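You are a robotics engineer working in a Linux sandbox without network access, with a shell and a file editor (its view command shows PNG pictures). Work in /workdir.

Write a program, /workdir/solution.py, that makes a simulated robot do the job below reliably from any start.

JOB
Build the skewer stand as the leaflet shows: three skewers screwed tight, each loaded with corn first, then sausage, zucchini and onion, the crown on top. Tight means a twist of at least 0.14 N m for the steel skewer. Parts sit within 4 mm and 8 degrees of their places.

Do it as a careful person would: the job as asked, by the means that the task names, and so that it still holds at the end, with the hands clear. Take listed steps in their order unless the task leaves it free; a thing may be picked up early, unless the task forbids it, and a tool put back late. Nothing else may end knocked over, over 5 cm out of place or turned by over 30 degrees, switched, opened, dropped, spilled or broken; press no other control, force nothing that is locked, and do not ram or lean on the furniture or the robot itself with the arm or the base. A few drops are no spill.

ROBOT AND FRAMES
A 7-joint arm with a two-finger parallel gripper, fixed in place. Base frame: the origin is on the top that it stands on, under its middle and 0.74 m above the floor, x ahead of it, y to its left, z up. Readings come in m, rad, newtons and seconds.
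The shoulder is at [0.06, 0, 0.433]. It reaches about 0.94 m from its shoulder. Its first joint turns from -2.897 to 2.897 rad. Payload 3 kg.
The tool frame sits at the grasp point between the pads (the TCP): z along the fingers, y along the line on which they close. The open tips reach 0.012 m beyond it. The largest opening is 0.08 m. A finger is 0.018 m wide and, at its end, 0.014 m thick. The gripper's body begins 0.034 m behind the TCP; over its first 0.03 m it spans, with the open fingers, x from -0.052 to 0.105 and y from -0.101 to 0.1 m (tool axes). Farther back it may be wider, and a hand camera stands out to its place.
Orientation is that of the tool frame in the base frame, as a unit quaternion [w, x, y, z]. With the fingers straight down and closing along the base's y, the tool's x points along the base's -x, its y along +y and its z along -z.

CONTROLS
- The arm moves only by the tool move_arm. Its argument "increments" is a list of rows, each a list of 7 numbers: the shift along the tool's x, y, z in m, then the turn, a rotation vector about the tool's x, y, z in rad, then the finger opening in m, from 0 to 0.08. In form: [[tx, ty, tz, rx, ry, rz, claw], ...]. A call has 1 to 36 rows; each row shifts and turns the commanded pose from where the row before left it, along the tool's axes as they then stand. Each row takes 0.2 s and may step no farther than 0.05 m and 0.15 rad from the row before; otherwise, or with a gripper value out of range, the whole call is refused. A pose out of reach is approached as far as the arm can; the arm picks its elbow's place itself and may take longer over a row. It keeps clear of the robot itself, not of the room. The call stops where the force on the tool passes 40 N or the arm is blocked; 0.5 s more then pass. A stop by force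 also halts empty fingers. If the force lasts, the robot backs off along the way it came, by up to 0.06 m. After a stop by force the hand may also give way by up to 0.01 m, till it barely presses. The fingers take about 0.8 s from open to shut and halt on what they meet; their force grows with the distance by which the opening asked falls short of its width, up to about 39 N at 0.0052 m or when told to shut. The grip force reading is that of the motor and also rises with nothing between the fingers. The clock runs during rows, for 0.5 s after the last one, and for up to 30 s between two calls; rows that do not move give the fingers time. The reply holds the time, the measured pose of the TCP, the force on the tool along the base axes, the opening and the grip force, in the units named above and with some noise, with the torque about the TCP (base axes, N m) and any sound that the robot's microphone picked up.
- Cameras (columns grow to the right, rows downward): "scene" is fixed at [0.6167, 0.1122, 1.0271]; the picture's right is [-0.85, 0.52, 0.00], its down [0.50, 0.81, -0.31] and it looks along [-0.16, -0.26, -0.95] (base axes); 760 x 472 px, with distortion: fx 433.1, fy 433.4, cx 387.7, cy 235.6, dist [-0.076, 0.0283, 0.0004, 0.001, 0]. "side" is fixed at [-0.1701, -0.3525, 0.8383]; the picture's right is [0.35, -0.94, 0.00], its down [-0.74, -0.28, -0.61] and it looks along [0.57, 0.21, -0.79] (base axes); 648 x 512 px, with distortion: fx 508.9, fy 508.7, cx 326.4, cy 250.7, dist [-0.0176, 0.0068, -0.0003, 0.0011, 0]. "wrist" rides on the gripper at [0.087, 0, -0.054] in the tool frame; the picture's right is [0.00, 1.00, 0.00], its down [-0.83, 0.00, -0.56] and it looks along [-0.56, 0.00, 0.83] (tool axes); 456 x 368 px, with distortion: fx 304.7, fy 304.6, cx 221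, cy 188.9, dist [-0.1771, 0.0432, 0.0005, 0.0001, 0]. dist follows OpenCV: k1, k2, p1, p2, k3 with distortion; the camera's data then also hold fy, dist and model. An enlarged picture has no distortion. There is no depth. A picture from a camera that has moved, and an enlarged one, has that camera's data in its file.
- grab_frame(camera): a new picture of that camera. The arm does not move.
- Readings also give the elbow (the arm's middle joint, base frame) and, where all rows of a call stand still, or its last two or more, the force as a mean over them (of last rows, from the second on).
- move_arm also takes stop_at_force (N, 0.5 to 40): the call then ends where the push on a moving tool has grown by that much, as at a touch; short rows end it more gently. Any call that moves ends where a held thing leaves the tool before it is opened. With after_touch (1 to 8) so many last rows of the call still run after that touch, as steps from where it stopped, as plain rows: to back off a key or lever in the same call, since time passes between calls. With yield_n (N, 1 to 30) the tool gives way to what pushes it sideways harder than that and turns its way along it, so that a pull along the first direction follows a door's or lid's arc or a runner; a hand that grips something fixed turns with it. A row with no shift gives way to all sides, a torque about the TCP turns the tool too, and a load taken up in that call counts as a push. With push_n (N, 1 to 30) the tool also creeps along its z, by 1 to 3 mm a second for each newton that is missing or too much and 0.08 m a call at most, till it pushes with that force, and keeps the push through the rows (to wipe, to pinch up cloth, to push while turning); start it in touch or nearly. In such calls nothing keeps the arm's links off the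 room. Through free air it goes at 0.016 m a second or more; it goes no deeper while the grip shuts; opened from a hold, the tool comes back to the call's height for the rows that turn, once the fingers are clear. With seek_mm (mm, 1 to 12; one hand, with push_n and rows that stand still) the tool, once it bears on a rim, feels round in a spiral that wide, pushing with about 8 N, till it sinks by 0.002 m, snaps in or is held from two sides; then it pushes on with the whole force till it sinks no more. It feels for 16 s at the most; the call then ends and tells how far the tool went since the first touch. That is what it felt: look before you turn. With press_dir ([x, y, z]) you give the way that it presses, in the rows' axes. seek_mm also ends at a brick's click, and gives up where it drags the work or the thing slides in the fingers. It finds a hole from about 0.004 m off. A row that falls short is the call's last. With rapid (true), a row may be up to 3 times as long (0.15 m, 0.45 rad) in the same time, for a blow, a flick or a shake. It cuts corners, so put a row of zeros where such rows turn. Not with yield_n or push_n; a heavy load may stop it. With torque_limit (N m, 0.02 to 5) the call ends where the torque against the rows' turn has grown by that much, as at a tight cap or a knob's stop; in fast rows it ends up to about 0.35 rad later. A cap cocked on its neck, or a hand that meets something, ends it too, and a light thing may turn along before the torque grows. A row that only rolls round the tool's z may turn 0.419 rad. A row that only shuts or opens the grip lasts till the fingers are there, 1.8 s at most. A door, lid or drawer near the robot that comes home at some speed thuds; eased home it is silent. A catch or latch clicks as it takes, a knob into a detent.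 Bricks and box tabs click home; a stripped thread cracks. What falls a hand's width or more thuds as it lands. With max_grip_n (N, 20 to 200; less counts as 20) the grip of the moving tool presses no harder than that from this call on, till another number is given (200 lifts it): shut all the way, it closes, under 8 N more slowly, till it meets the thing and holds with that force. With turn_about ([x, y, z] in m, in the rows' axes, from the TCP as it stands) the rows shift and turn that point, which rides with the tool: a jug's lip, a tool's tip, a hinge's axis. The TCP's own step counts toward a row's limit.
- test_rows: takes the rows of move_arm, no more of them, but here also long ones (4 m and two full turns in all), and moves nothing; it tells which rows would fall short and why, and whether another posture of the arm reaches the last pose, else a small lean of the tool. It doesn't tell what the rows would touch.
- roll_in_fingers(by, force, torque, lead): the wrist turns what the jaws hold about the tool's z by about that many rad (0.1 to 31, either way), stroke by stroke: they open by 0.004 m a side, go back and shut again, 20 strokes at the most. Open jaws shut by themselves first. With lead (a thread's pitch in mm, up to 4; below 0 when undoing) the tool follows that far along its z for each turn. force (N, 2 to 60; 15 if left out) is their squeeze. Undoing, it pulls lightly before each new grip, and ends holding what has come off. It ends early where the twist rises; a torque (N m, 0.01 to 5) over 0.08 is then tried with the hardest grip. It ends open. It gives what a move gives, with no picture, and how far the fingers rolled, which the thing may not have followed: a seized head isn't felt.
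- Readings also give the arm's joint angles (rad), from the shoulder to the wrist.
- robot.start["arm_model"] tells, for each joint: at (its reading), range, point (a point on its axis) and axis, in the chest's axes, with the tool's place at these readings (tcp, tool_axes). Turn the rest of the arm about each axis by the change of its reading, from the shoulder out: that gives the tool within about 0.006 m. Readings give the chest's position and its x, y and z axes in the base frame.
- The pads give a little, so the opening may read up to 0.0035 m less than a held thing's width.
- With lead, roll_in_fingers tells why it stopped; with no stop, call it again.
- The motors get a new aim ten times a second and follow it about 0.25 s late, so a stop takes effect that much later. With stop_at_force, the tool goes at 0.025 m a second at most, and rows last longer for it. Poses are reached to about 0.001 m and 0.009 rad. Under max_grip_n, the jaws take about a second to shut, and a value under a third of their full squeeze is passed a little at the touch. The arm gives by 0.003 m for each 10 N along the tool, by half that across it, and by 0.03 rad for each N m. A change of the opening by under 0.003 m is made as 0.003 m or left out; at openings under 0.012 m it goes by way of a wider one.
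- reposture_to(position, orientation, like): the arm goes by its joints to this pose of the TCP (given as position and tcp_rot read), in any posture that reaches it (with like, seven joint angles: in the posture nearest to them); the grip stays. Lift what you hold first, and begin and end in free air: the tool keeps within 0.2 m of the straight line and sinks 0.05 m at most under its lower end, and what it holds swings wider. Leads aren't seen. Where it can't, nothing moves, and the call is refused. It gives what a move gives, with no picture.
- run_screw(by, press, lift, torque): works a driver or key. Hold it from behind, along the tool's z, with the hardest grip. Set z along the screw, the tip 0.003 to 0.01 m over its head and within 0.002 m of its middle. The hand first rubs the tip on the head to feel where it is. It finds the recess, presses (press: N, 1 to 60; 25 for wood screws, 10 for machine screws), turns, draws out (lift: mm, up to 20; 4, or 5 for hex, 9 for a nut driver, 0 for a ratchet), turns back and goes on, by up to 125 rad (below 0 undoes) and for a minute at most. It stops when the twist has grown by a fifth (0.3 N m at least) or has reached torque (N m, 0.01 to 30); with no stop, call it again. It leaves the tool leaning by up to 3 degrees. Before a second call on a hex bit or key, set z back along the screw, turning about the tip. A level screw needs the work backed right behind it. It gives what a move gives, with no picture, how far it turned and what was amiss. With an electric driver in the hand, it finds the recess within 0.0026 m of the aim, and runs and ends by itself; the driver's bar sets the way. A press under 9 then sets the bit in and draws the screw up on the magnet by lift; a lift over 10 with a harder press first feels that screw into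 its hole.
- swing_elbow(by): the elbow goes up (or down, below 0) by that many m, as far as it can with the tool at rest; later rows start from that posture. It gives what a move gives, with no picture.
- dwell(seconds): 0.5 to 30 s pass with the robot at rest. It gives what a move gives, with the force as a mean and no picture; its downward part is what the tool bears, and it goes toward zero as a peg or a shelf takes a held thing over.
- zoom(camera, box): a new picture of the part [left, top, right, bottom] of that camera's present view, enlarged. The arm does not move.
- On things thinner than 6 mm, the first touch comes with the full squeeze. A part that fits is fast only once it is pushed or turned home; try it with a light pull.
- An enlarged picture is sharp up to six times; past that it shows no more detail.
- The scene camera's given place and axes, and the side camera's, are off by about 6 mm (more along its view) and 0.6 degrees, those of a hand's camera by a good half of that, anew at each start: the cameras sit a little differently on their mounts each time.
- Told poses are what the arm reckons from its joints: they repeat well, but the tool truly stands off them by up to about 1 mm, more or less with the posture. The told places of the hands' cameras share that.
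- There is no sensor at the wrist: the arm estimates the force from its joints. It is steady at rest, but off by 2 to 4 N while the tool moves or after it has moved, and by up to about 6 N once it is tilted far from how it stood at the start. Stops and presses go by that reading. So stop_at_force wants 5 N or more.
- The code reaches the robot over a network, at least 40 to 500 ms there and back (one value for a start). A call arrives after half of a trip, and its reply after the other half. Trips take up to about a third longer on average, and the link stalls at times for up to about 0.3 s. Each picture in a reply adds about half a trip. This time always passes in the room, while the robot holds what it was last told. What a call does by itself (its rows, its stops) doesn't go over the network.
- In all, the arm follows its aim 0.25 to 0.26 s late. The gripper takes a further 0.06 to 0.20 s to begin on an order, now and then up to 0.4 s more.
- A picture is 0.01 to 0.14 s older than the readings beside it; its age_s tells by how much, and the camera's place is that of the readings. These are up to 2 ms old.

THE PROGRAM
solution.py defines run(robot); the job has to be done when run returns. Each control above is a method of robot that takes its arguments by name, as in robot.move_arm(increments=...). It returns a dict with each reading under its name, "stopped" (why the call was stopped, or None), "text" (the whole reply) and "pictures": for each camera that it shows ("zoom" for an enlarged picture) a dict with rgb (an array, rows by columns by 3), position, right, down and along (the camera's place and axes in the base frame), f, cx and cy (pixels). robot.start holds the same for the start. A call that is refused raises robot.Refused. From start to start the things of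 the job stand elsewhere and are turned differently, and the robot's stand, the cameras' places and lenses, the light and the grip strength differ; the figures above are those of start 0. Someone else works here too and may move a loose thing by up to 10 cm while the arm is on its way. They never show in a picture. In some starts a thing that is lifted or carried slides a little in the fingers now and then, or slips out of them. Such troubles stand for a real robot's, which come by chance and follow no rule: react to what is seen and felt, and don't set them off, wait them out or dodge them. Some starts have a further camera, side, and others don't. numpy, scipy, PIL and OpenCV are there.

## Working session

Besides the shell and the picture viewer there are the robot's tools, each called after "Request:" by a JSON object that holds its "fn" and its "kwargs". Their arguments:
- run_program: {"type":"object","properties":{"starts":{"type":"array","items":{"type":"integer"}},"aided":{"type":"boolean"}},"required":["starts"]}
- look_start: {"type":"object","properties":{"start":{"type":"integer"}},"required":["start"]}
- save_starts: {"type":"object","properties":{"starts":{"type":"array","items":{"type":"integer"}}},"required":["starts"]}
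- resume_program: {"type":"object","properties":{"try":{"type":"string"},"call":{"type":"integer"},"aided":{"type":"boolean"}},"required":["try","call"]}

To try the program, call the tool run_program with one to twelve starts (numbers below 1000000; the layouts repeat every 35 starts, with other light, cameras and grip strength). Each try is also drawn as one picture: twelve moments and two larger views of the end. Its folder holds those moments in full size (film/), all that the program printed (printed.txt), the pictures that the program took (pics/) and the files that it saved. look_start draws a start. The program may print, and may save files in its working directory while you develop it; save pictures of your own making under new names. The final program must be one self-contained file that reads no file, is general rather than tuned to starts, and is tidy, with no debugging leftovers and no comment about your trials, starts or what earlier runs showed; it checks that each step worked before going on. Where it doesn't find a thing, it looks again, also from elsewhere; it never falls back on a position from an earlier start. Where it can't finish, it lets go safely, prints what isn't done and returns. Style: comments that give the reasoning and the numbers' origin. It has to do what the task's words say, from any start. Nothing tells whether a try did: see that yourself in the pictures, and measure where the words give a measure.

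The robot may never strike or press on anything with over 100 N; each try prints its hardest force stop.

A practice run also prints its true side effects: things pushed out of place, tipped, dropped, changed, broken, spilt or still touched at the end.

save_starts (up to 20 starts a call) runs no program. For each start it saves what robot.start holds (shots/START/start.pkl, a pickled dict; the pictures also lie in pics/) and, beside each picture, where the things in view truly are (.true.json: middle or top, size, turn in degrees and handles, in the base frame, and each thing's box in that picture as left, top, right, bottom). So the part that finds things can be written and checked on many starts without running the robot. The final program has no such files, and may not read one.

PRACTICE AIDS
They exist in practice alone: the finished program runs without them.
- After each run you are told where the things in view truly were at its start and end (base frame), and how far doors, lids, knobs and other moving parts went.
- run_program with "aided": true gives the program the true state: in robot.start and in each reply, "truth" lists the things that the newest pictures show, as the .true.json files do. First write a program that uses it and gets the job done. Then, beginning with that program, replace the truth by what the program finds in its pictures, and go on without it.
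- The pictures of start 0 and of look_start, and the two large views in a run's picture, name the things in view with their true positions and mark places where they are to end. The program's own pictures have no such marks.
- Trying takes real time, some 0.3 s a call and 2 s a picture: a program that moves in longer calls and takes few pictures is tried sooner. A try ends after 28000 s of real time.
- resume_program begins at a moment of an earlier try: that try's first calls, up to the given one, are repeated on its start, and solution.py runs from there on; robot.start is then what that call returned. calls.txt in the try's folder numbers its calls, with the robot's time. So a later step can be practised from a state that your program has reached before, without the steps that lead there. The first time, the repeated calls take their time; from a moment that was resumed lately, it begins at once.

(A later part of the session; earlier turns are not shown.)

```bash
cd /workdir && cat src/d_fit.py src/e_spot.py src/e_tshapes.py
```

```text
# ---------------------------------------------------------------------------- fitting outlines

# A shape is a function of the eye's place (in the shape's axes) that lists the edges in sight.
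# Walking along an edge, its inside is on the left. The contrast says how brightness, warmth
# and pinkness change from the inside out; ANY takes whatever change there is.
ANY, BRIGHTER, DARKER, WARMER, COOLER = (0, 0, 0), (1, 0, 0), (-1, 0, 0), (0, 1, 0), (0, -1, 0)
TONE_AXES = np.array([[1 / 3, 1 / 3, 1 / 3], [1, 0, -1], [1, -2, 1]])
CLEAR_EDGE = 0.12  # change over two pixels; grain alone stays under half of it
Fit = namedtuple("Fit", "pose support count")


def edge(points, along, contrast):
    return np.hstack([points, np.broadcast_to(along, np.shape(points)),
                      np.broadcast_to(contrast, np.shape(points))])


def straight_edge(start, end, contrast, step=0.002):
    return edge(line(start, end, step), np.subtract(end, start), contrast)


def round_edge(radius, height, contrast, centre=(0, 0, 0), count=48, keep=None):
    """A level circle; keep picks its points by their outward directions and places."""
    outward, points = circle(1, 0, count), circle(radius, height, count, centre)
    edges = edge(points, np.cross(UP, outward), contrast)
    return edges if keep is None else edges[keep(outward, points)]


def facing(eye, low, high):
    """Picks the points of a circle by the cosine between their outward direction and the eye."""
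    def keep(outward, points):
        sight = (eye - points) / np.linalg.norm(eye - points, axis=1, keepdims=True)
        cosine = (outward * sight).sum(1)
        return (cosine >= low) & (cosine <= high)
    return keep


class Probe:
    """Strength of the picture's edges across each point of a shape, as a view shows it."""

    def __init__(self, view, shape, frame, reach):
        edges = shape(place(inverse(frame), view.eye))
        body, along, contrast = edges[:, :3], edges[:, 3:6], edges[:, 6:]
        pixels = view.pixels(place(frame, body))
        tangent = view.pixels(place(frame, body + 1e-4 * along)) - pixels
        tangent /= np.linalg.norm(tangent, axis=1, keepdims=True) + 1e-12
        normal = tangent[:, ::-1] * [-1, 1]
        depth = np.linalg.norm(place(frame, body) - view.eye, axis=1)
        self.scale = np.median(depth) / view.focal[0]  # m for each pixel
        self.half = int(np.clip(reach / self.scale, 3, 45))
        across = np.arange(-self.half - 1, self.half + 2)[None, :, None] * normal[:, None]
        strips = [view.read(pixels[:, None] + across + side * tangent[:, None]) for side in (-1.5, 0, 1.5)]
        rgb, seen = np.mean([strip[0] for strip in strips], 0), strips[1][1]
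        slope = (rgb[:, 2:] - rgb[:, :-2]) / (rgb.mean(1, keepdims=True) + 8) @ TONE_AXES.T
        strength = np.where(contrast.any(1)[:, None], (slope * contrast[:, None]).sum(2),
                            np.linalg.norm(slope * [1, 0.7, 0.5], axis=2))
        strength *= seen[:, 2:] & seen[:, :-2]
        use = seen[:, self.half - 1:self.half + 4].all(1)
        self.strength, self.use = strength[use], use
        # How far each point moves across its edge, in pixels, as the shape's pose (six
        # numbers) and the camera's seat (six more) change.
        nudges = [pose(step[:3], step[3:]) for step in np.eye(6) * 1e-5]
        moved = [view.pixels(place(frame @ nudge, body)) for nudge in nudges]
        moved += [view.pixels(place(frame, body), view.camera.error @ nudge) for nudge in nudges]
        self.gain = ((np.array(moved) - pixels) * normal).sum(2).T[use] / 1e-5

    def score(self, changes, blur):
        """For each trial change, how much edge there is within blur (m) of the moved points."""
        width = max(blur / self.scale, 0.5)
        near = cv2.dilate(self.strength.clip(0, 2.5 * CLEAR_EDGE), np.ones((1, 1 + 2 * int(width / 2))))
        near = cv2.GaussianBlur(near, (2 * int(width) + 3, 1), width / 2 + 0.3)
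        near[:, [0, -1]] = 0
        index = np.round(changes @ self.gain.T).astype(int).clip(-self.half, self.half) + self.half
        return near[np.arange(len(near)), index].sum(1)

    def peaks(self):
        """Where the best edge lies for each point (m, outward), and whether it is a clear one."""
        strength, rows = self.strength, np.arange(len(self.strength))
        offset = np.arange(-self.half, self.half + 1)
        index = (strength * np.exp(-0.5 * (offset / self.half) ** 2))[:, 1:-1].argmax(1) + 1
        before, peak, after = (strength[rows, index + k] for k in (-1, 0, 1))
        fine = 0.5 * (after - before) / np.maximum(2 * peak - before - after, 1e-6)
        clear = (peak > CLEAR_EDGE / 2) & (peak >= before) & (peak >= after)
        return (offset[index] + fine.clip(-0.5, 0.5)) * self.scale, clear * ramp(peak, 0, CLEAR_EDGE)


def fit(shape, guess, views, doubt, reach, seat_doubt=np.zeros(6), slack=0.0004):
    """Move a shape from its guessed pose till its edges lie on those in the views.

    doubt holds the spreads of the guess (shifts, then turns, in the shape's axes; 0 holds
    one fast) and reach how far its edges may be off. With seat_doubt the camera's seat is
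    corrected too. slack is how far a real edge may lie from the ideal one.
    """
    camera, seat = views[0].camera, views[0].camera.error
    spread, change = np.r_[doubt, seat_doubt], np.zeros(12)

    def probes(within):
        camera.error = seat @ pose(change[6:9], change[9:])
        frame = guess @ pose(change[:3], change[3:6])
        found = (Probe(view, shape, frame, within) for view in views)
        return frame, [probe for probe in found if len(probe.gain) >= 8]

    # Textures hold many false edges, so random trials of the whole outline come first,
    # ever closer round the best so far.
    random = np.random.default_rng(0)
    for share in (1, 0.5, 0.25):
        seen = probes(reach * share)[1]
        trials = random.normal(size=(1500, 12)) * spread * share
        trials[0] = 0
        score = sum((probe.score(trials, reach * share / 5) for probe in seen), np.zeros(len(trials)))
        change += trials[score.argmax()]
    # Then least squares. Errors along an outline are not independent: a view counts as a
    # dozen points, however many were read.
    for share in (4, 3, 2, 1.5, 1, 1):
        normal, right = np.eye(12), -change / np.maximum(spread, 1e-12)
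        for probe in probes(max(2 * slack * share, 0.0))[1]:
            offset, clear = probe.peaks()
            limit = max(slack, probe.scale / 2)
            weight = clear / (1 + (offset / (limit * share)) ** 2) ** 2 * 12 / len(offset) / limit ** 2
            gain = probe.gain * probe.scale * spread
            normal, right = normal + gain.T * weight @ gain, right + gain.T * weight @ offset
        change += np.linalg.solve(normal, right) * spread
    frame, seen = probes(2 * slack)
    hits = [(clear > 0.5) & (abs(offset) < max(2 * slack, 1.2 * probe.scale))
            for probe in seen for offset, clear in [probe.peaks()]]
    hits = np.concatenate(hits + [np.zeros(0)])
    return Fit(frame, hits.mean() if len(hits) else 0.0, len(hits))


# ---------------------------------------------------------------------------- the parts

# Every part's own axes start at the middle of its underside, with z up.
PAN_RADIUS, PAN_HEIGHT = 0.0848, 0.0193
HANDLE_END, HANDLE_SIDE = 0.1074, 0.022
HANDLE_UNDERSIDE, HANDLE_TOP = 0.015, 0.018
STUD_CIRCLE, STUD_TOP = 0.042, 0.025
FOOT_RADIUS, FOOT_HEIGHT = 0.0135, 0.018
ROD_RADIUS, SKEWER_LENGTH = 0.003, 0.156
HOLE_RADIUS = 0.004
RING_RADIUS, RING_HEIGHT = 0.0105, 0.004  # the crown's three rings
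KNOB_RADIUS, KNOB_TOP = 0.011, 0.034

# face: radius of the cut face; warm and pink: the range of that face's colour, from near and far.
Food = namedtuple("Food", "radius height face warm pink")
FOODS = {  # in the leaflet's order
    "corn": Food(0.023, 0.028, 0.0212, (0.45, 1.5), (-1.5, -0.55)),
    "sausage": Food(0.016, 0.026, 0.016, (-0.1, 0.1), (0.3, 0.4)),
    "zucchini": Food(0.0215, 0.022, 0.0211, (-0.38, -0.25), (-0.19, -0.11)),
    "onion": Food(0.023, 0.024, 0.0217, (-0.6, -0.45), (0.22, 0.3)),
}
Sighting = namedtuple("Sighting", "score pose")
CELL = 0.0015


def ring_mean(layer, inner, outer, cell=CELL):
    """For each cell of a plan, the layer's mean over a ring round it."""
    distance = apart(plan_grid((0, 0), np.ceil(outer / cell) * cell, cell, 0), (0, 0))
    kernel = ramp(distance, outer + cell / 2, outer - cell / 2)
    kernel *= ramp(distance, inner - cell / 2, inner + cell / 2) if inner else 1
    return cv2.filter2D(layer.astype(np.float32), -1, kernel / kernel.sum(), borderType=cv2.BORDER_CONSTANT)


def summits(score, points, least, spacing, cell=CELL):
    """The places where a score peaks above least, best first."""
    size = 2 * int(spacing / cell) + 1
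    score = score.astype(np.float32)
    tops = (score >= cv2.dilate(score, np.ones((size, size)))) & (score > least)
    return sorted(zip(score[tops], points[tops]), key=lambda top: -top[0])


def likeness(tones, food):
    """How well tones fit a food's cut face: 1 within its range, and falling off outside."""
    warm, pink = tones.warm - tones.warm.clip(*food.warm), tones.pink - tones.pink.clip(*food.pink)
    return tones.seen * np.exp(-0.5 * ((warm / 0.19) ** 2 + (pink / 0.115) ** 2))


def steel(tones):
    """Bare steel mirrors the ceiling: it is far cooler than wood, and not dark."""
    return tones.seen * ramp(tones.warm, -0.25, -0.45)


def spot_food(view, kind, centre, half):
    """Slices lying flat: a disc of the cut face's colour with a dark hole, which lids lack."""
    food = FOODS[kind]
    inner = 0.014 if kind == "corn" else 0.006  # corn has a pale core
    points = plan_grid(centre, half, CELL, food.height + BOARD_HEIGHT / 2)
    tones = view.tones(points)
    hole = ring_mean(tones.bright, 0.006, 0.009) - ring_mean(tones.bright, 0, 0.003)
    score = ring_mean(likeness(tones, food), inner, food.radius - 0.004) * hole.clip(0, 1)
    found = []
    for _, point in summits(score, points, 0.08, 0.012):
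        # Edges and print pass that test on average; a slice passes it on all eight sides.
        rim = view.tones(circle(0.0075, 0, 32, point))
        ring = view.tones(circle((inner + food.radius - 0.004) / 2, 0, 32, point))
        depth = rim.bright.reshape(8, -1).mean(1).min() - view.tones(circle(0.002, 0, 8, point)).bright.mean()
        sides = np.sort(likeness(ring, food).reshape(8, -1).mean(1))
        value = rim.seen.all() * ramp(depth, 0.03, 0.25) * (sides.mean() + sides[1]) / 2
        found.append(Sighting(value, pose(point - (food.height + BOARD_HEIGHT / 2) * UP)))
    return found


def spot_skewers(view, centre, half):
    """Standing skewers: the foot's top is a small cool disc with warmer things all round."""
    points = plan_grid(centre, half, CELL, FOOT_HEIGHT)
    tones = view.tones(points)
    step = ring_mean(tones.warm, 0.016, 0.021) - ring_mean(tones.warm, 0.005, 0.012)
    score = ring_mean(steel(tones), 0.005, 0.012) * ramp(step, 0.1, 0.7)
    score *= ramp(ring_mean(steel(tones), 0.017, 0.022), 0.5, 0.15)
    score *= ramp(ring_mean(tones.pink, 0.005, 0.012), 0.4, 0.25) * (ring_mean(tones.seen, 0, 0.018) > 0.9)
    return [Sighting(value, pose(point - FOOT_HEIGHT * UP))
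            for value, point in summits(score, points, 0.2, 0.015)]


def spot_crown(view, centre, half):
    """A red knob with three steel arms round it."""
    points = plan_grid(centre, half, CELL, 0.03)
    tones = view.tones(points)
    red = tones.seen * ramp(tones.pink, 0.25, 0.6)
    found = []
    for _, point in summits(ring_mean(red, 0, 0.007) - ring_mean(red, 0.016, 0.022), points, 0.3, 0.015):
        angles = np.radians(np.arange(0, 360, 3))
        spokes = level(angles)[:, None] * np.linspace(0.018, 0.036, 8)[:, None] + [*point[:2], 0.004]
        around = view.tones(spokes)
        arms = (steel(around) + 0.4 * ~around.seen).mean(1).reshape(3, -1).mean(0)
        contrast = arms - np.roll(arms, len(arms) // 2)
        contrast = contrast + np.roll(contrast, 1) + np.roll(contrast, -1)
        if contrast.max() / 3 > 0.2:
            found.append(Sighting(contrast.max() / 3, pose([*point[:2], 0], angles[contrast.argmax()] * UP)))
    return found


def spot_pan(view, centre, half):
    """A large dark, colourless disc; x points along its handle."""
    cell = 0.003
    points = plan_grid(centre, half, cell, PAN_HEIGHT)
    tones = view.tones(points)
    if not tones.seen.any():
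        return []
    usual = np.percentile(tones.bright[tones.seen], 75)

    def iron(tones):
        return steel(tones) * ramp(tones.bright, usual - 0.3, usual - 0.6)

    score = ring_mean(iron(tones), 0.068, 0.082, cell) - ring_mean(iron(tones), 0.089, 0.103, cell)
    found = []
    for value, point in summits(score, points, 0.45, 0.05, cell):
        angles = np.radians(np.arange(0, 360, 2))
        tab = np.array(list(product(np.linspace(0.09, 0.104, 4), np.linspace(-0.018, 0.018, 9), [-0.003])))
        handle = iron(view.tones(np.array([place(pose(point, a * UP), tab) for a in angles]))).mean(1)
        found.append(Sighting(value * handle.max(), pose(point - PAN_HEIGHT * UP, angles[handle.argmax()] * UP)))
    return found


def spot(view, kind, centre, half, least=0.3):
    """Parts of a kind that the view shows in a square round a place, best first."""
    special = {"pan": spot_pan, "skewer": spot_skewers, "crown": spot_crown}
    found = special[kind](view, centre, half) if kind in special else spot_food(view, kind, centre, half)
    return sorted((one for one in found if one.score >= least), key=lambda one: -one.score)


def pan_shape(eye):
    """The dark pan's outline against the table: its rim and the handle that is flush with it."""
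    contrast = np.add(BRIGHTER, 0.5 * np.array(WARMER))

    def beside_handle(low, high):
        return lambda outward, points: facing(eye, low, high)(outward, points) & (outward[:, 0] < 0.95)

    edges = [round_edge(PAN_RADIUS, PAN_HEIGHT, contrast, count=120, keep=beside_handle(-1, 0)),
             round_edge(PAN_RADIUS, 0.0, contrast, count=120, keep=beside_handle(0.1, 1))]
    for start, end in (((0.087, -HANDLE_SIDE), (HANDLE_END - 0.003, -HANDLE_SIDE)),
                       ((HANDLE_END - 0.003, HANDLE_SIDE), (0.087, HANDLE_SIDE)),
                       ((HANDLE_END, -0.016), (HANDLE_END, 0.016))):
        along = np.subtract(end, start)
        side_in_sight = (eye[:2] - start) @ [along[1], -along[0]] > 0
        height = HANDLE_UNDERSIDE if side_in_sight else HANDLE_TOP
        edges.append(straight_edge((*start, height), (*end, height), contrast, 0.001 if along[0] else 0.004))
    return np.vstack(edges)


def drum(eye, radius, low, high, contrast, waist=None):
    """The outline of an upright cylinder, which may bulge to a waist, and the rim of its top."""
    waist = waist or radius
    spread = np.arccos(min(waist / np.linalg.norm(eye[:2]), 1))
    right, left = (waist * level(heading(eye) + side * spread) for side in (1, -1))
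    a, b = (low + share * (high - low) for share in (0.25, 0.75))
    return np.vstack([round_edge(radius, high, contrast, count=36, keep=facing(eye, -1, 0)),
                      round_edge(radius, high, ANY, count=36, keep=facing(eye, 0, 1)),
                      round_edge(radius, low, contrast, count=36, keep=facing(eye, 0.15, 1)),
                      straight_edge(right + a * UP, right + b * UP, contrast, 0.004),
                      straight_edge(left + b * UP, left + a * UP, contrast, 0.004)])


def slice_shape(food):
    def shape(eye):
        return np.vstack([round_edge(HOLE_RADIUS, food.height, BRIGHTER, count=30),
                          drum(eye, food.face, 0.0, food.height, ANY, food.radius)])
    return shape


def skewer_shape(eye):
    """Only the top of the foot shows well: its side and the rod mirror the table."""
    return round_edge(FOOT_RADIUS, FOOT_HEIGHT, ANY)


def crown_shape(eye):
    edges = [drum(eye, KNOB_RADIUS, 0.012, KNOB_TOP, ANY)]
    for ring in circle(STUD_CIRCLE, 0, 3):
        edges += [round_edge(HOLE_RADIUS, RING_HEIGHT, ANY, ring, 16),
                  round_edge(RING_RADIUS, RING_HEIGHT, ANY, ring, 24, lambda outward, _: outward @ unit(ring) > -0.8)]
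    return np.vstack(edges)


SHAPES = {"skewer": skewer_shape, "crown": crown_shape, **{kind: slice_shape(food) for kind, food in FOODS.items()}}
```

```bash
cd /workdir && cat src/f_world.py src/g_arm.py
```

```text
# ---------------------------------------------------------------------------- clearance

SHOULDER = np.array([0.06, 0.0, 0.433])  # from the robot's description
# Twist is the hand's heading less that of the arm; at 0 the camera is on the robot's side.
# The last joint allows -119 to 209 degrees, of which 14 at each end are kept in reserve.
TWIST_MIDDLE, TWIST_PLAY = np.radians(45), np.radians(150)
PLATE = np.array([[-0.19, -0.13, 0.06], [0.157, 0.217, 0.102]])  # the robot's foot plate
THIRDS = np.array([pose(turn=k * TURN / 3 * UP) for k in range(3)])
AMPLE = 0.03  # any wider gap is as good as this one


class Box:
    """A block in some frame's axes, with its edges rounded by a radius."""

    def __init__(self, low, high, frame=np.eye(4), rounding=0.0):
        self.pose, self.rounding = frame @ pose(np.add(low, high) / 2), rounding
        self.half = (np.subtract(high, low) / 2 - rounding).clip(0)
        self.corners = place(self.pose, np.unique(self.half * list(product((-1, 1), repeat=3)), axis=0))

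    def distance_within(self, points):
        """Distance of points given in the block's own axes; below 0 inside."""
        beyond = abs(points) - self.half
        return np.linalg.norm(beyond.clip(0), axis=-1) + beyond.max(-1).clip(max=0) - self.rounding

    def distance(self, points):
        return self.distance_within(place(inverse(self.pose), points))


def hand_boxes(opening):
    """The hand and wrist in tool axes."""
    boxes = [
        Box((-0.022, -0.102, -0.10), (0.022, 0.102, -0.034), rounding=0.008),  # body
        Box((-0.053, -0.015, -0.083), (-0.02, 0.015, -0.045), rounding=0.003),  # cable socket
        Box((0.02, -0.005, -0.098), (0.085, 0.005, -0.071)),  # camera stalk
        Box((-0.013,) * 3, (0.013,) * 3, pose((0.094, 0, -0.068), (0, -0.597, 0))),  # camera
        Box((-0.044, -0.044, -0.156), (0.044, 0.044, -0.104), rounding=0.026),  # last link
        Box((-0.03, -0.094, -0.145), (0.03, 0, -0.10), rounding=0.02),  # its grip
        Box((-0.007, 0.03, -0.128), (0.007, 0.098, -0.09), rounding=0.007),  # the cable
        Box((-0.046, -0.046, -0.30), (0.046, 0.046, -0.11), rounding=0.046),  # its motor
    ]
    for side in (pose(), pose(turn=np.pi * UP)):
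        boxes.append(Box((-0.009, opening / 2, -0.012), (0.009, opening / 2 + 0.014, 0.012), side))
        boxes.append(Box((-0.011, opening / 2, -0.037), (0.011, opening / 2 + 0.027, -0.012), side))
    return boxes


def drums(kind):
    """A part as upright cylinders: the middle of each one's underside, its radius and its height."""
    if kind in FOODS:
        return [(np.zeros(3), *FOODS[kind][:2])]
    if kind == "skewer":
        return [(np.zeros(3), FOOT_RADIUS, FOOT_HEIGHT), (np.zeros(3), ROD_RADIUS, SKEWER_LENGTH)]
    if kind == "pan":
        return ([(np.zeros(3), PAN_RADIUS, PAN_HEIGHT)]
                + [((HANDLE_END - 0.01, side * (HANDLE_SIDE - 0.01), 0), 0.011, PAN_HEIGHT) for side in (-1, 1)]
                + [(stud, ROD_RADIUS, STUD_TOP) for stud in -circle(STUD_CIRCLE, 0, 3)])
    return ([(np.zeros(3), KNOB_RADIUS, KNOB_TOP)]
            + [(ring, RING_RADIUS, RING_HEIGHT) for ring in circle(STUD_CIRCLE, 0, 3)]
            + [(arm, 0.007, 2 * RING_HEIGHT) for arm in circle(STUD_CIRCLE / 2, 0, 3)])


def part_boxes(kind, frame):
    return [Box((-radius, -radius, 0), (radius, radius, height), frame @ pose(middle), min(radius, height) / 2.5)
            for middle, radius, height in drums(kind)]


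@cache
def part_points(kind):
    """Points on a part's surface, 0.012 apart at most, so that no finger fits between."""
    return np.vstack([circle(radius, z, 3 + int(radius / 0.002), middle)
                      for middle, radius, height in drums(kind) for z in line([0], [height], 0.012)[:, 0]])


def hide_part(view, kind, frame):
    for middle, radius, height in drums(kind):
        view.hide(place(frame, np.vstack([circle(radius + 0.002, z, 12, middle) for z in (-0.001, height + 0.002)])))


class Posture:
    """The arm's posture for each of some tool poses, with the elbow up or swung to the left.

    The lengths are those of the arm's model: 0.327 from shoulder to elbow, 0.393 on to the
    wrist, 0.088 across to the last joint and 0.207 along that to the TCP. The forearm's own
    axis runs 0.212 rad steeper than the line from elbow to wrist.
    """
    UPPER, FORE, STRETCHED = 0.3266, 0.3928, 0.7194

    def __init__(self, tools, swing=0.0):
        axis = tools[:, :3, 2]
        behind = tools[:, :3, 3] - 0.207 * axis
        hinge = left = unit(np.cross(UP, behind - SHOULDER))
        for _ in range(4):
            aside = unit(np.cross(hinge, axis))
            wrist = behind + 0.088 * aside
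            span = np.linalg.norm(wrist - SHOULDER, axis=1, keepdims=True)
            out, left = (wrist - SHOULDER) / span, unit(np.cross(UP, wrist - SHOULDER))
            above = np.cos(swing) * np.cross(out, left) + np.sin(swing) * left
            left = np.cross(above, out)
            bend = np.arccos(((span ** 2 + self.FORE ** 2 - self.UPPER ** 2) / (2 * span * self.FORE)).clip(-1, 1))
            forearm = np.cos(bend + 0.212) * out - np.sin(bend + 0.212) * above
            # Where forearm and tool are nearly in line, the elbow gives way instead of the hinge.
            across = np.cross(forearm, axis)
            hinge = unit(across * np.sign(dot(across, left)) + 0.25 * left)
        elbow = wrist - self.FORE * (np.cos(bend) * out - np.sin(bend) * above)
        self.span = span[:, 0]
        self.wrist_bend = np.arctan2(dot(np.cross(forearm, axis), hinge), dot(forearm, axis))[:, 0]
        self.twist = np.arctan2(-dot(tools[:, :3, 0], hinge), dot(tools[:, :3, 0], aside))[:, 0]
        balls = [(wrist - back * forearm + side * hinge, 0.05)  # the forearm bulges to the left
                 for back in (0, 0.08, 0.16) for side in (0, 0.04, 0.08)]
        balls += [(wrist - back * forearm, 0.065) for back in (0.24, 0.32)]
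        balls += [(elbow + side * left, 0.07) for side in (-0.05, 0.05)]
        self.balls = np.stack([centre for centre, _ in balls], 1)
        self.radii = np.array([radius for _, radius in balls])

    def possible(self):
        """Whether the joints allow each pose: their ranges in the model, less a margin."""
        return ((self.span > 0.222) & (self.span < self.STRETCHED - 0.003) & (self.wrist_bend > -0.45)
                & (abs(wrap(self.twist - TWIST_MIDDLE)) < TWIST_PLAY))


class Room:
    """What stands fast: blocks, and points on the edges that could poke the hand's flat sides."""

    def __init__(self, corner, leaflet, board):
        self.corner, self.frames = corner, (leaflet, board)
        slope = pose((LEAFLET_FOOT, 0, 0), (0, -LEAFLET_LEAN, 0))
        length = LEAFLET_TOP / np.cos(LEAFLET_LEAN)
        self.leaflet = Box((-0.13, LEAFLET_FROM, 0), (0, LEAFLET_TO, length), leaflet @ slope)
        self.board, self.plate = Box(*BOARD, board), Box(*PLATE)
        self.fixtures = [
            Box((-1, -1, -1), (2, 0, 2), corner),  # side wall
            Box((-1, -1, -1), (-0.005, 2, 2), corner),  # back wall
            Box((-1, 0.3, 0.23), (0.03, 2, 2), corner),  # its window frame
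            self.leaflet,
            Box((-0.13, WORK_WIDTH, 0), (0, 2, length), corner @ slope),  # the other leaflet
            Box((0, WORK_WIDTH, 0), (0.52, 2, 0.13), corner),  # the jars
        ]
        self.robot = [self.plate, Box((-0.085, -0.085, -0.43), (0.085, 0.085, 0.1), pose(SHOULDER), 0.085)]
        rim = self.plate.corners[[1, 3, 7, 5, 1]]
        self.points = np.vstack([line(*place(leaflet, LEAFLET[side]), 0.006) for side in ([0, 3], [1, 2])]
                                + [line(a, b, 0.012) - drop * UP for a, b in zip(rim, rim[1:]) for drop in (0, 0.04)])

    def distance(self, points, blocks=None):
        return np.min([block.distance(points) for block in blocks or self.fixtures + self.robot], 0)

    def headroom(self, points):
        """How far points are above the table or the cutting board."""
        return np.minimum(points[..., 2], self.board.distance(points))

    def past_board(self, points):
        """How far points lie beyond the board's edge, seen from above; below 0 on the board."""
        return (abs(place(inverse(self.board.pose), points)) - self.board.half)[..., :2].max(-1)

    def flat(self, frame):
        """A part's pose, laid flat on the table or the board."""
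        height = BOARD_HEIGHT * (self.past_board(frame[:3, 3]) < 0)
        return pose((*frame[:2, 3], height), heading(frame[:3, 0]) * UP)

    def rests(self, kind, frame):
        """How a part seen about here may lie, the likeliest first: flat, or propped on the board's edge."""
        spot, found = frame[:3, 3] * [1, 1, 0], [self.flat(frame)]
        local, half, beyond = place(inverse(self.board.pose), spot) * [1, 1, 0], self.board.half, self.past_board(spot)
        if kind in FOODS and -0.005 < beyond < FOODS[kind].radius + 0.015:
            radius, height = FOODS[kind][:2]
            outward = self.board.pose[:3, :3] @ unit((local - local.clip(0.01 - half, half - 0.01)) * [1, 1, 0])
            # Propped up, its top face lies about 0.007 farther out than its underside.
            lean = np.arctan(BOARD_HEIGHT / (radius + np.clip(beyond - 0.007, 0, radius)))
            propped = pose(spot + np.sin(lean) * (radius * UP - height * outward), lean * np.cross(UP, outward))
            found.insert(0 if 0.004 < beyond < radius + 0.003 else 1, propped)
        return found

    def in_line(self, eye, point):
        """Whether neither the leaflet nor the plate lies between an eye and a point."""
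        return self.distance(line(eye, point, 0.005), [self.leaflet, self.plate]).min() > 0

    def on_table(self, point, margin=0.0):
        x, y, _ = place(inverse(self.corner), point)
        return margin < x < TABLE_DEPTH - margin and margin < y < WORK_WIDTH - margin

    def clearance(self, tools, boxes, points):
        """For each tool pose, the least gap from arm and boxes to the room or these points."""
        gap = least_over_corners(self.distance, tools, boxes)
        points = np.vstack([points, self.points])
        tall = cKDTree(points[points[:, 2] > PLATE[1, 2] + 0.001])
        for swing in (-0.1, 0.3):  # the arm picks its elbow's place itself, mostly between these
            arm = Posture(tools, swing)
            to_arm = np.minimum(self.distance(arm.balls, self.fixtures), tall.query(arm.balls)[0]) - arm.radii
            gap = np.minimum(gap, to_arm.min(1))
        tree = cKDTree(points)
        for box in boxes:
            frames = tools @ box.pose
            near = tree.query_ball_point(frames[:, :3, 3], np.linalg.norm(box.half) + box.rounding + AMPLE)
            owner = np.repeat(np.arange(len(tools)), [len(some) for some in near])
            offset = points[np.concatenate(near).astype(int)] - frames[owner, :3, 3]
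            np.minimum.at(gap, owner, box.distance_within(np.einsum("ni,nij->nj", offset, frames[owner, :3, :3])))
        return np.minimum(gap, AMPLE)


def least_over_corners(distance, tools, boxes):
    """For each tool pose, the least of a distance over the rounded corners of these boxes."""
    corners = np.vstack([box.corners for box in boxes])
    rounding = np.concatenate([np.full(len(box.corners), box.rounding) for box in boxes])
    return (distance(corners @ tools[:, :3, :3].transpose(0, 2, 1) + tools[:, None, :3, 3]) - rounding).min(1)


# ---------------------------------------------------------------------------- the arm

FINGERS_DOWN = pose(turn=np.diag([-1.0, 1.0, -1.0]))
TOUCH = 6.0  # N; the force reading wanders by up to 4 N in motion


def bearing(point):
    return heading(point - SHOULDER)


def hand_pose(position, twist, pitch=0.0):
    """Fingers down; with a pitch above 0 the hand leans away from its camera."""
    position = np.asarray(position, float)
    return pose(position, (bearing(position) + twist) * UP) @ FINGERS_DOWN @ pose(turn=(0, pitch, 0))


def polar(tool):
    """A tool pose as bearing, radius, height, twist and lean (two numbers)."""
    position, turn = tool[:3, 3], (tool @ FINGERS_DOWN)[:3, :3]
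    _, _, z, w = Rotation.from_matrix(turn).as_quat()
    yaw = 2 * np.arctan2(z, w)
    lean = rotation_vector(pose(turn=-yaw * UP)[:3, :3] @ turn)
    twist = wrap(yaw - bearing(position) - TWIST_MIDDLE) + TWIST_MIDDLE
    return np.array([bearing(position), apart(position, SHOULDER), position[2], twist, *lean[:2]])


def from_polar(numbers):
    angle, radius, height, twist, *lean = numbers
    position = SHOULDER * [1, 1, 0] + radius * level(angle) + height * UP
    return pose(position, (angle + twist) * UP) @ pose(turn=(*lean, 0)) @ FINGERS_DOWN


def arc(start, end):
    """Poses from one to another, round the shoulder and within the last joint's range."""
    a, b = polar(start), polar(end)
    change = b - a
    length = np.linalg.norm([change[0] * max(a[1], b[1]), change[1], change[2]])
    angle = abs(change[0] + change[3]) + np.linalg.norm(change[4:])
    count = int(np.ceil(max(length / 0.045, angle / 0.135, 1e-9)))
    return [from_polar(a + change * k / count) for k in range(1, count + 1)]


def straight(start, end):
    shift, turn = end[:3, 3] - start[:3, 3], rotation_vector(end @ inverse(start))
    count = int(np.ceil(max(np.linalg.norm(shift) / 0.049, np.linalg.norm(turn) / 0.148, 1e-9)))
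    return [pose(start[:3, 3] + shift * k / count, pose(turn=turn * k / count)[:3, :3] @ start[:3, :3])
            for k in range(1, count + 1)]


class Arm:
    """Moves are worked out from the measured pose, so that errors do not add up."""

    def __init__(self, robot):
        self.robot, self.reading = robot, robot.start
        self.opening = min(robot.start["opening"], 0.08)

    @property
    def tool(self):
        w, x, y, z = self.reading["tcp_rot"]
        return pose(self.reading["position"], Rotation.from_quat([x, y, z, w]).as_matrix())

    def rows(self, poses, start=None, openings=None):
        """The robot rounds each row to four decimals, so each row makes up for those before it."""
        reached, rows = self.tool if start is None else start, []
        for goal, opening in zip(poses, openings or repeat(self.opening)):
            step = inverse(reached) @ goal
            row = np.r_[step[:3, 3], rotation_vector(step), opening].round(4)
            reached = reached @ pose(row[:3], row[3:6])
            rows.append(row.tolist())
        return rows

    def send(self, rows, **options):
        """Run rows; returns whether they ran to their end."""
        for first in range(0, len(rows), 36):
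            self.reading = self.robot.move_arm(increments=rows[first:first + 36], **options)
            if self.reading["stopped"]:
                return False
        return True

    def still(self, count):
        return [[0.0] * 6 + [float(self.opening)]] * count

    def follow(self, poses, rest=0, **options):
        """Go through these poses in steps that a row allows, then stand for some rows."""
        steps = [step for a, b in zip([self.tool, *poses], poses) for step in straight(a, b)]
        return self.send(self.rows(steps) + self.still(rest), **options)

    def steer(self, point, target, steps):
        """Sink by 0.001 at a time, bringing a point of the tool over a target.

        The joints stick and slip by about 0.001 of the tool's way, so corrections at rest
        only hunt to and fro. In steady small steps the arm follows to 0.0002.
        """
        for count in range(steps):
            off = (target - place(self.tool, point)) * [1, 1, 0]
            if count and np.linalg.norm(off) < 0.0003:
                break
            self.follow([shifted(self.tool, (0.7 if count else 1) * off - 0.001 * UP)])

    def sink(self, depth, gently=0.0):
        """Go straight down till something is touched; over the first part in steps of 0.001."""
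        stops = [*np.arange(0.001, min(gently, depth), 0.001), depth]
        return self.follow([shifted(self.tool, -stop * UP) for stop in stops], stop_at_force=TOUCH)

    def grip(self, opening, **options):
        self.opening = opening
        self.send(self.still(1), **options)

    def reaches(self, poses):
        """Ask the robot whether it can follow these poses."""
        picks = np.unique(np.linspace(0, len(poses) - 1, 36).astype(int))
        reply = self.robot.test_rows(increments=self.rows([poses[k] for k in picks]))
        return "every row is in reach" in reply["text"]

    def swing_to(self, goal):
        """Go by the joints into the posture with the elbow straight above the forearm.

        On long sweeps by rows the elbow drifts aside, towards the post of the robot's stand.
        """
        x, y, z, w = map(float, Rotation.from_matrix(goal[:3, :3]).as_quat())
        angle, _, _, twist, _, _ = map(float, polar(goal))
        self.reading = self.robot.reposture_to(
            position=[float(value) for value in goal[:3, 3]], orientation=[w, x, y, z],
            like=[angle, -0.4, 0.0, 2.3, 0.0, 1.5, -twist])
        self.send(self.still(1))
```

```bash
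cd /workdir && cat src/h_plan.py
```

```text
# ---------------------------------------------------------------------------- planning

SEATED, THREAD_START = 0.014, 0.017  # underside of a skewer that is screwed home, or only set on
TIPS = SEATED + SKEWER_LENGTH
HOVER = 0.21  # with the TCP this high, the fingers pass 0.028 over the tips
NEAR = 0.045  # the last look is taken this far before a grip
ABOVE = 0.008  # a held part is lined up this far over what it goes on
RELEASE = 0.012  # the fingers open this much wider than a part to let it go
ENOUGH, LEAST = 0.012, 0.002  # a gap that covers all errors of the plan, and the least that is tried
REGRIP = 0.008  # what it costs, weighed as lost gap, to set a part down and take it anew
# Height of the TCP over a part's underside, and the width held there. The fingertips stay
# 0.004 over the table; a skewer's tip stays 0.015 short of the hand's body.
GRIPS = {"skewer": (0.136, 2 * ROD_RADIUS), "crown": (0.025, 2 * KNOB_RADIUS),
         **{kind: (0.016, 2 * food.radius) for kind, food in FOODS.items()}}
YAWS = np.array([pose(turn=angle * UP) for angle in np.radians(np.arange(0, 360, 7.5))])
NEEDED = {"skewer": 3, **{kind: 3 for kind in FOODS}, "crown": 1}
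SURE = 0.6  # belief in a part: one close look at a real one gives about this, a false one far less
# A plan's path runs from its goal back up; its work is the turn or the pull that is made there.
Plan = namedtuple("Plan", "merit gap path opening work", defaults=[None])
Route = namedtuple("Route", "gap path")


class Part:
    """A part and its pose: in the base frame, or in tool axes while it is held."""

    def __init__(self, kind, frame, belief=1.0):
        self.kind, self.pose, self.belief = kind, frame, belief
        self.seen_from = np.inf  # the distance of the look that gave the pose
        self.misses = 0  # how often the hand has come for it in vain

    @property
    def spot(self):
        return self.pose[:3, 3]


def backed(tools, directions, distance):
    result = np.array(tools)
    result[..., :3, 3] += directions * distance
    return result


def risen(tools, directions, height):
    return backed(tools, directions, (height - tools[..., 2, 3:]).clip(0) / directions[..., 2:])


def ways_out(tools, height=HOVER):
    """Paths from these poses up to a height: along the fingers, straight up, or outward."""
    along, up = -tools[:, :3, 2], np.broadcast_to(UP, (len(tools), 3))
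    outward = unit(UP + unit((tools[:, :3, 3] - SHOULDER) * [1, 1, 0]))
    paths = []
    for first, then in ((along, along), (along, up), (up, up), (along, outward)):
        near = backed(tools, first, NEAR)
        top = risen(near, then, height)
        stops = [tools + (near - tools) * share for share in (0, 0.5, 1)]
        paths.append(np.stack(stops + [near + (top - near) * share for share in (0.25, 0.5, 0.75, 1)], 1))
    return np.concatenate(paths)


def descents(tools, drop):
    """Upright paths of this length that end in these poses."""
    return np.stack([backed(tools, UP, rise) for rise in np.linspace(0, drop, 2 + int(drop / 0.03))], 1)


def turn_between(tools, other):
    return Rotation.from_matrix(tools[:, :3, :3] @ other[:3, :3].T).magnitude()


def best_first(plans):
    return sorted((plan for plan in plans if plan.gap > LEAST), key=lambda plan: -plan.merit)


class Layout:
    """What is known to be where, and the ways for the hand between it."""

    def __init__(self, room, pan=None):
        self.room, self.pan = room, pan
        self.loose = []
        self.stacks = [[], [], []]  # the kinds on each stud, from the bottom up
        self.bumps = []  # tool poses at which the arm met something that no plan foresaw

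    def stud(self, index, height=0.0):
        """The stud opposite the handle is the first."""
        return self.pan @ pose(STUD_CIRCLE * level(np.pi + index * TURN / 3) + height * UP)

    def built(self, index):
        """The parts on a stud, and the height at which the next slice comes to rest."""
        parts, height = [], SEATED
        for kind in self.stacks[index]:
            parts.append(Part(kind, self.stud(index, height)))
            height += FOODS[kind].height if kind in FOODS else FOOT_HEIGHT
        return parts, height

    def crown(self):
        """The crown's place, on top of the stacks."""
        return self.pan @ pose(self.built(0)[1] * UP, np.pi * UP)

    def likely(self):
        """The loose parts that are sure, and as many doubtful ones as are still missing."""
        parts = []
        for kind, count in NEEDED.items():
            missing = count - sum(stack.count(kind) for stack in self.stacks)
            known = sorted((part for part in self.loose if part.kind == kind), key=lambda part: -part.belief)
            parts += [part for rank, part in enumerate(known) if rank < missing or missing and part.belief >= SURE]
        return parts

    def points(self, without=None):
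        """Points on everything but one loose part, or but what is on the stud of that number."""
        parts = self.likely()
        if isinstance(without, Part):  # whatever else is thought to be in its very place is a mistake
            parts = [part for part in parts if apart(part.spot, without.spot) > 0.02]
        parts += [part for index in range(3) if index != without for part in self.built(index)[0]]
        parts += [] if self.pan is None else [Part("pan", self.pan)]
        return np.vstack([np.zeros((0, 3))] + [place(part.pose, part_points(part.kind)) for part in parts])

    def gaps(self, paths, opening, held=None, without=None, joints=True):
        """The least gap along each path; -1 where the table or, if asked, the joints forbid it."""
        hand, count = hand_boxes(opening), paths.shape[1]
        free = least_over_corners(self.room.headroom, paths[:, 0], hand) > 0.0015
        if joints:
            free &= Posture(paths.reshape(-1, 4, 4)).possible().reshape(-1, count).all(1)
        gaps = np.full(len(paths), -1.0)
        if free.any():
            boxes = hand + (part_boxes(held.kind, held.pose) if held else [])
            tools = paths[free].reshape(-1, 4, 4)
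            gaps[free] = self.room.clearance(tools, boxes, self.points(without)).reshape(-1, count).min(1)
        return gaps

    def merits(self, paths, gaps):
        """How good paths are. A gap counts in full up to ENOUGH; all else is weighed as lost gap."""
        arm, ends = Posture(paths[:, 0]), paths[:, 0]
        merit = np.minimum(gaps, ENOUGH) + 0.1 * gaps
        merit -= 0.003 * ramp(abs(wrap(arm.twist - TWIST_MIDDLE)), TWIST_PLAY - 0.5, TWIST_PLAY)
        merit -= 0.006 * (ramp(arm.span, 0.69, arm.STRETCHED) + ramp(arm.span, 0.26, 0.22))
        # A folded arm, or a wrist that is nearly straight, makes the elbow swing far aside.
        merit -= 0.003 * ramp(arm.span, 0.34, 0.22) + 0.003 * ramp(arm.wrist_bend, 0.6, 0.0)
        for bump in self.bumps:
            merit -= 0.01 * ramp(apart(ends[:, :3, 3], bump[:3, 3]), 0.1, 0.05) * ramp(turn_between(ends, bump), 0.8, 0)
        return merit

    def ranked(self, paths, opening, cost, like, **options):
        """The best plans for these paths. Between equals, little turning from like wins."""
        gaps = self.gaps(paths, opening, **options)
        merit = self.merits(paths, gaps) - cost - 0.0003 * turn_between(paths[:, 0], like)
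        return [Plan(merit[k], gaps[k], paths[k], opening) for k in np.argsort(-merit)[:6]]

    def plan_take(self, part, like, puts=None):
        """Ways to grip a part, best first; puts gives the ways to put on a part that is held so.

        The hand leans only as far as it must: for reach, or to clear a wall or the robot.
        A slice at the very end of the reach is taken a little high and short of its middle.
        """
        height, width = GRIPS[part.kind]
        opening, found = min(width + 0.018, 0.08), []
        # On the skewers the fingers must stand between the crown's arms.
        yaws = YAWS[::8] if part.kind == "crown" else YAWS
        for lean in (0, 0.15, 0.3, 0.45, 0.6, 0.75):
            if any(plan.merit > ENOUGH + 0.001 - 0.008 * lean for plan in found):
                break
            spots = [(0, 0)] + ([(0, 0.004), (0.004, 0.004)] if part.kind in FOODS else [])
            for pitch, (short, high) in product({lean, -min(lean, 0.45)}, spots):
                rise = 0 if part.kind == "skewer" else max(high, 0.006 * np.sin(lean))
                grip = pose((short, 0, height + rise)) @ FINGERS_DOWN @ pose(turn=(0, pitch, 0))
                cost = 0.008 * lean + 0.5 * (short + high)
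                if puts:
                    later = [plan.merit for plan in puts(Part(part.kind, inverse(grip)))]
                    cost += np.clip(ENOUGH - max(later, default=-1), 0, REGRIP)
                found += self.ranked(ways_out(part.pose @ yaws @ grip), opening, cost, like, without=part)
        return best_first(found)

    def best_pull(self, part, like):
        """The shift along the table that makes a slice easiest to grip; None if none makes it easier."""
        def ease(shift):
            moved, trial = Part(part.kind, shifted(part.pose, shift)), Layout(self.room, self.pan)
            trial.stacks, trial.loose = self.stacks, [moved if other is part else other for other in self.loose]
            plans = trial.plan_take(moved, like)
            return max([plan.merit for plan in plans], default=-1) - 0.03 * np.linalg.norm(shift)

        others, pulls = cKDTree(self.points(part)), []
        for length, angle in product((0.03, 0.06, 0.09), bearing(part.spot) + np.radians(np.arange(90, 271, 22.5))):
            rims = np.vstack([circle(FOODS[part.kind].radius, 0.005, 16, part.spot + share * length * level(angle))
                              for share in (0.4, 0.7, 1)])
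            level_way = np.ptp(self.room.headroom(rims)) < 0.001
            if level_way and min(others.query(rims)[0].min(), self.room.distance(rims).min()) > 0.008:
                pulls.append(length * level(angle))
        eases = [ease(pull) for pull in pulls]
        return pulls[np.argmax(eases)] if max(eases, default=-1) > ease(np.zeros(3)) + 0.003 else None

    def plan_drag(self, part, pull, like):
        """Ways to pull a slice out of a nook with the corner of one fingertip in its hole, best first.

        The other finger leads, so the hand's wide body stays 0.04 farther out than for a grip.
        Rolled by 0.1 the corner dips by over 0.001, and the leading finger clears the board.
        """
        found = []
        for side, roll, pitch in product((-1, 1), (0.1, 0.15, 0.2), (-0.3, -0.2, -0.14, 0.14, 0.2, 0.3)):
            hand = pose(turn=(0, pitch, 0)) @ pose((-np.copysign(0.009, pitch), side * 0.04, 0.012)) @ FINGERS_DOWN
            strokes = np.stack([
                shifted(part.pose, share * pull) @ YAWS
                @ pose((top_of(part.kind) - 0.001) * UP, (-side * np.interp(share, (0, 1 / 3), (roll, 0.1)), 0, 0)) @ hand
                for share in np.linspace(0, 1, 7)], 1)
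            strokes = strokes[side * strokes[:, -1, :3, 1] @ unit(pull) > 0.5]
            after = np.concatenate([strokes, descents(strokes[:, -1], 0.1)], 1)
            gaps = self.gaps(after.reshape(-1, 1, 4, 4), 0.08, without=part).reshape(len(after), -1).min(1)
            for stroke, gap in zip(strokes[gaps > LEAST], gaps[gaps > LEAST]):
                cost = 0.008 * (roll + abs(abs(pitch) - 0.2)) + max(ENOUGH - gap, 0)
                found += [plan._replace(work=inverse(stroke[0]) @ stroke)
                          for plan in self.ranked(ways_out(stroke[:1]), 0.08, cost, like, without=part)]
        return best_first(found)

    def adapted(self, plan, planned, part):
        """A plan to take a part, moved to the part's newest pose; None if it is no longer good there."""
        middle = GRIPS[part.kind][0] * UP
        turn = rotation_vector(part.pose @ inverse(planned))
        if part.kind != "crown":
            turn = np.cross(planned[:3, 2], part.pose[:3, 2])
        change = pose(place(part.pose, middle), turn) @ pose(-place(planned, middle))
        path = change @ plan.path
        gap = self.gaps(path[None], plan.opening, without=part)[0]
        good = gap > max(LEAST, min(plan.gap, ENOUGH) - 0.004) and np.linalg.norm(turn) < 0.1
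        return plan._replace(gap=gap, path=path) if good and apart(part.spot, planned[:3, 3]) < 0.02 else None

    def plan_put(self, held, goal, entry, like, **options):
        """Ways to lower a held part straight down to a goal, from just over the height entry."""
        tools = goal @ (THIRDS if held.kind == "crown" else YAWS) @ inverse(held.pose)
        paths = descents(tools, entry + ABOVE - goal[2, 3])
        # With the camera over the stand, the stacks would hide the pan's outline.
        inward = unit((self.pan - goal)[:3, 3] * [1, 1, 0]) * (held.kind != "crown")
        cost = 0.002 * (tools[:, :3, 0] @ inward).clip(0)
        return best_first(self.ranked(paths, GRIPS[held.kind][1] + RELEASE, cost, like, **options))

    def plan_load(self, held, index, like):
        """Ways to thread a slice on a skewer, till the tip is 0.01 short of the hand's body, or the crown on all."""
        if held.kind == "crown":
            return self.plan_put(held, self.crown(), TIPS, like)
        depth = 0.024 + inverse(held.pose)[2, 3]
        return self.plan_put(held, self.stud(index, TIPS - depth), TIPS, like, without=index)

    def plan_turn(self, index, grip, drop, opening, sweeps):
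        """Ways to come down by drop to a grip (in a stud's axes) and turn clockwise about the stud.

        Of the sweeps given (as steps of YAWS), a longer one wins if there is room for it.
        """
        paths = descents(self.stud(index) @ YAWS[::-1] @ grip, drop)
        gaps = self.gaps(paths, opening, without=index)
        ease = self.merits(paths, gaps)
        found = []
        for sweep in sweeps:
            least_gap, least_ease = (np.min([np.roll(values, -k) for k in range(sweep + 1)], 0)
                                     for values in (gaps, ease))
            first, angle = least_ease.argmax(), sweep * TURN / len(YAWS)
            found.append(Plan(least_ease[first] + 0.003 * np.log(angle), least_gap[first], paths[first], opening, angle))
        return found

    def plan_strokes(self, index, held=None):
        """Ways to spin a skewer down by its rod, best first: one that is held, or that is on its stud."""
        if held and tilt(held.pose) < np.pi - 0.65:
            return []  # the fingers would hide its foot from the camera
        height = GRIPS["skewer"][0]
        grips = [inverse(held.pose)] if held else [
            pose(height * UP) @ FINGERS_DOWN @ pose(turn=(0, pitch, 0)) for pitch in (0, 0.3, 0.45, 0.6)]
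        drop = STUD_TOP + ABOVE - THREAD_START if held else HOVER - height - THREAD_START
        return best_first([one for grip in grips for one in self.plan_turn(
            index, pose(THREAD_START * UP) @ grip, drop, 0.02, range(8, 37, 4))])

    def plan_tighten(self, index):
        """Ways to grip a skewer's foot and turn it by up to 15 degrees, best first.

        The hand leans by 32 degrees, so that the rod passes in front of its body, and by 7
        degrees to either side, so that it passes beside the camera's stalk.
        """
        found = []
        for side in (-1, 1):
            turn = Rotation.align_vectors([UP, (1, 0, 0)], [unit(np.array([0.62, 0.14 * side, -1])), (1, 0, 0)],
                                          weights=[np.inf, 1])[0].as_matrix()
            grip = pose(0.025 * UP, turn) @ pose((-0.003, 0, -0.009))
            found += self.plan_turn(index, grip, HOVER - 0.025, 0.04, [2])
        return best_first(found)

    def route(self, start, goal, opening, held=None):
        """Poses from one place over the table to another: the lowest arc with room to spare."""
        a, b = polar(start), polar(goal)
        hang = max(0.012, GRIPS[held.kind][0]) if held else 0.012
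        ends = self.gaps(np.array([[start], [goal]]), opening, held, joints=False)
        best_gap, best = -np.inf, None
        for height, (inner, outer), upright in product(
                (TIPS + hang + 0.025, 0.29, 0.35, 0.43), ((0, 1), (0.36, 0.6), (0.38, 0.42)), (1, 0)):
            vias = [from_polar([angle, np.clip(radius, inner, outer), max(z, height), twist, *np.multiply(lean, upright)])
                    for angle, radius, z, twist, *lean in (a, b)]
            legs = arc(start, vias[0]), arc(*vias) + arc(vias[1], goal)
            # Wherever the hand is, it must get away: the first leg need only get no nearer to anything.
            first, rest = (self.gaps(np.array(leg)[:, None], opening, held, joints=leg is legs[1]).min() for leg in legs)
            gap, path = min(rest, first + max(0, 2 * LEAST - ends[0])), legs[0] + legs[1]
            if gap > best_gap + 0.001:
                best_gap, best = gap, path
            if gap >= max(min(0.025, *(ends - 0.001)), 2 * LEAST):
                break
        return Route(best_gap, best)

    def vantage(self, point, used):
        """A pose from which the camera sees a place well, away from the eyes used before."""
        tools = np.array([
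            hand_pose(SHOULDER * [1, 1, 0] + radius * level(bearing(point) + aside) + height * UP, twist, pitch)
            for aside, radius, height, twist, pitch in product(
                (-0.3, 0, 0.3), (0.33, 0.42, 0.51, 0.6), (0.24, 0.31), TURN / 4 * np.arange(-1, 3), (0, 0.3, 0.55))])
        # The camera's place and axis in the tool frame, from the robot's description.
        eyes, axes = tools[:, :3] @ (0.087, 0, -0.054, 1), tools[:, :3, :3] @ (-0.56, 0, 0.83)
        sight = unit(point - eyes)
        cost = np.linalg.norm(point - eyes, axis=1) + 0.8 * (1 - dot(sight, axes)[:, 0]) + 0.6 * (1 + sight[:, 2])
        cost += sum(0.2 * ramp(np.linalg.norm(eyes - eye, axis=1), 0.15, 0.0) for eye in used)
        gaps = self.gaps(tools[:, None], 0.08)
        return next((tools[k] for k in np.argsort(cost) if gaps[k] > 0.025 and self.room.in_line(eyes[k], point)), None)

    def free_places(self, kind, near):
        """Level places with room for a part and the fingers, nearest first. Steel shows only on wood."""
        places = plan_grid(SHOULDER, 0.6, 0.03, 0.0).reshape(-1, 3)
        places = places[ramp(apart(places, SHOULDER), 0.36, 0.56) % 1 > 0]
        places = places[[self.room.on_table(one, 0.1) for one in places]]
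        beyond = self.room.past_board(places)
        places[beyond < 0, 2] = BOARD_HEIGHT
        room = np.minimum(cKDTree(self.points()[:, :2]).query(places[:, :2])[0], self.room.distance(places) - 0.06)
        room = np.minimum(room, (abs(beyond) if kind in FOODS else beyond) + 0.01)
        room[apart(places, self.pan[:3, 3]) < PAN_RADIUS] = 0
        return places[np.argsort(0.05 * apart(places, near) - np.minimum(room, 0.08))]
```

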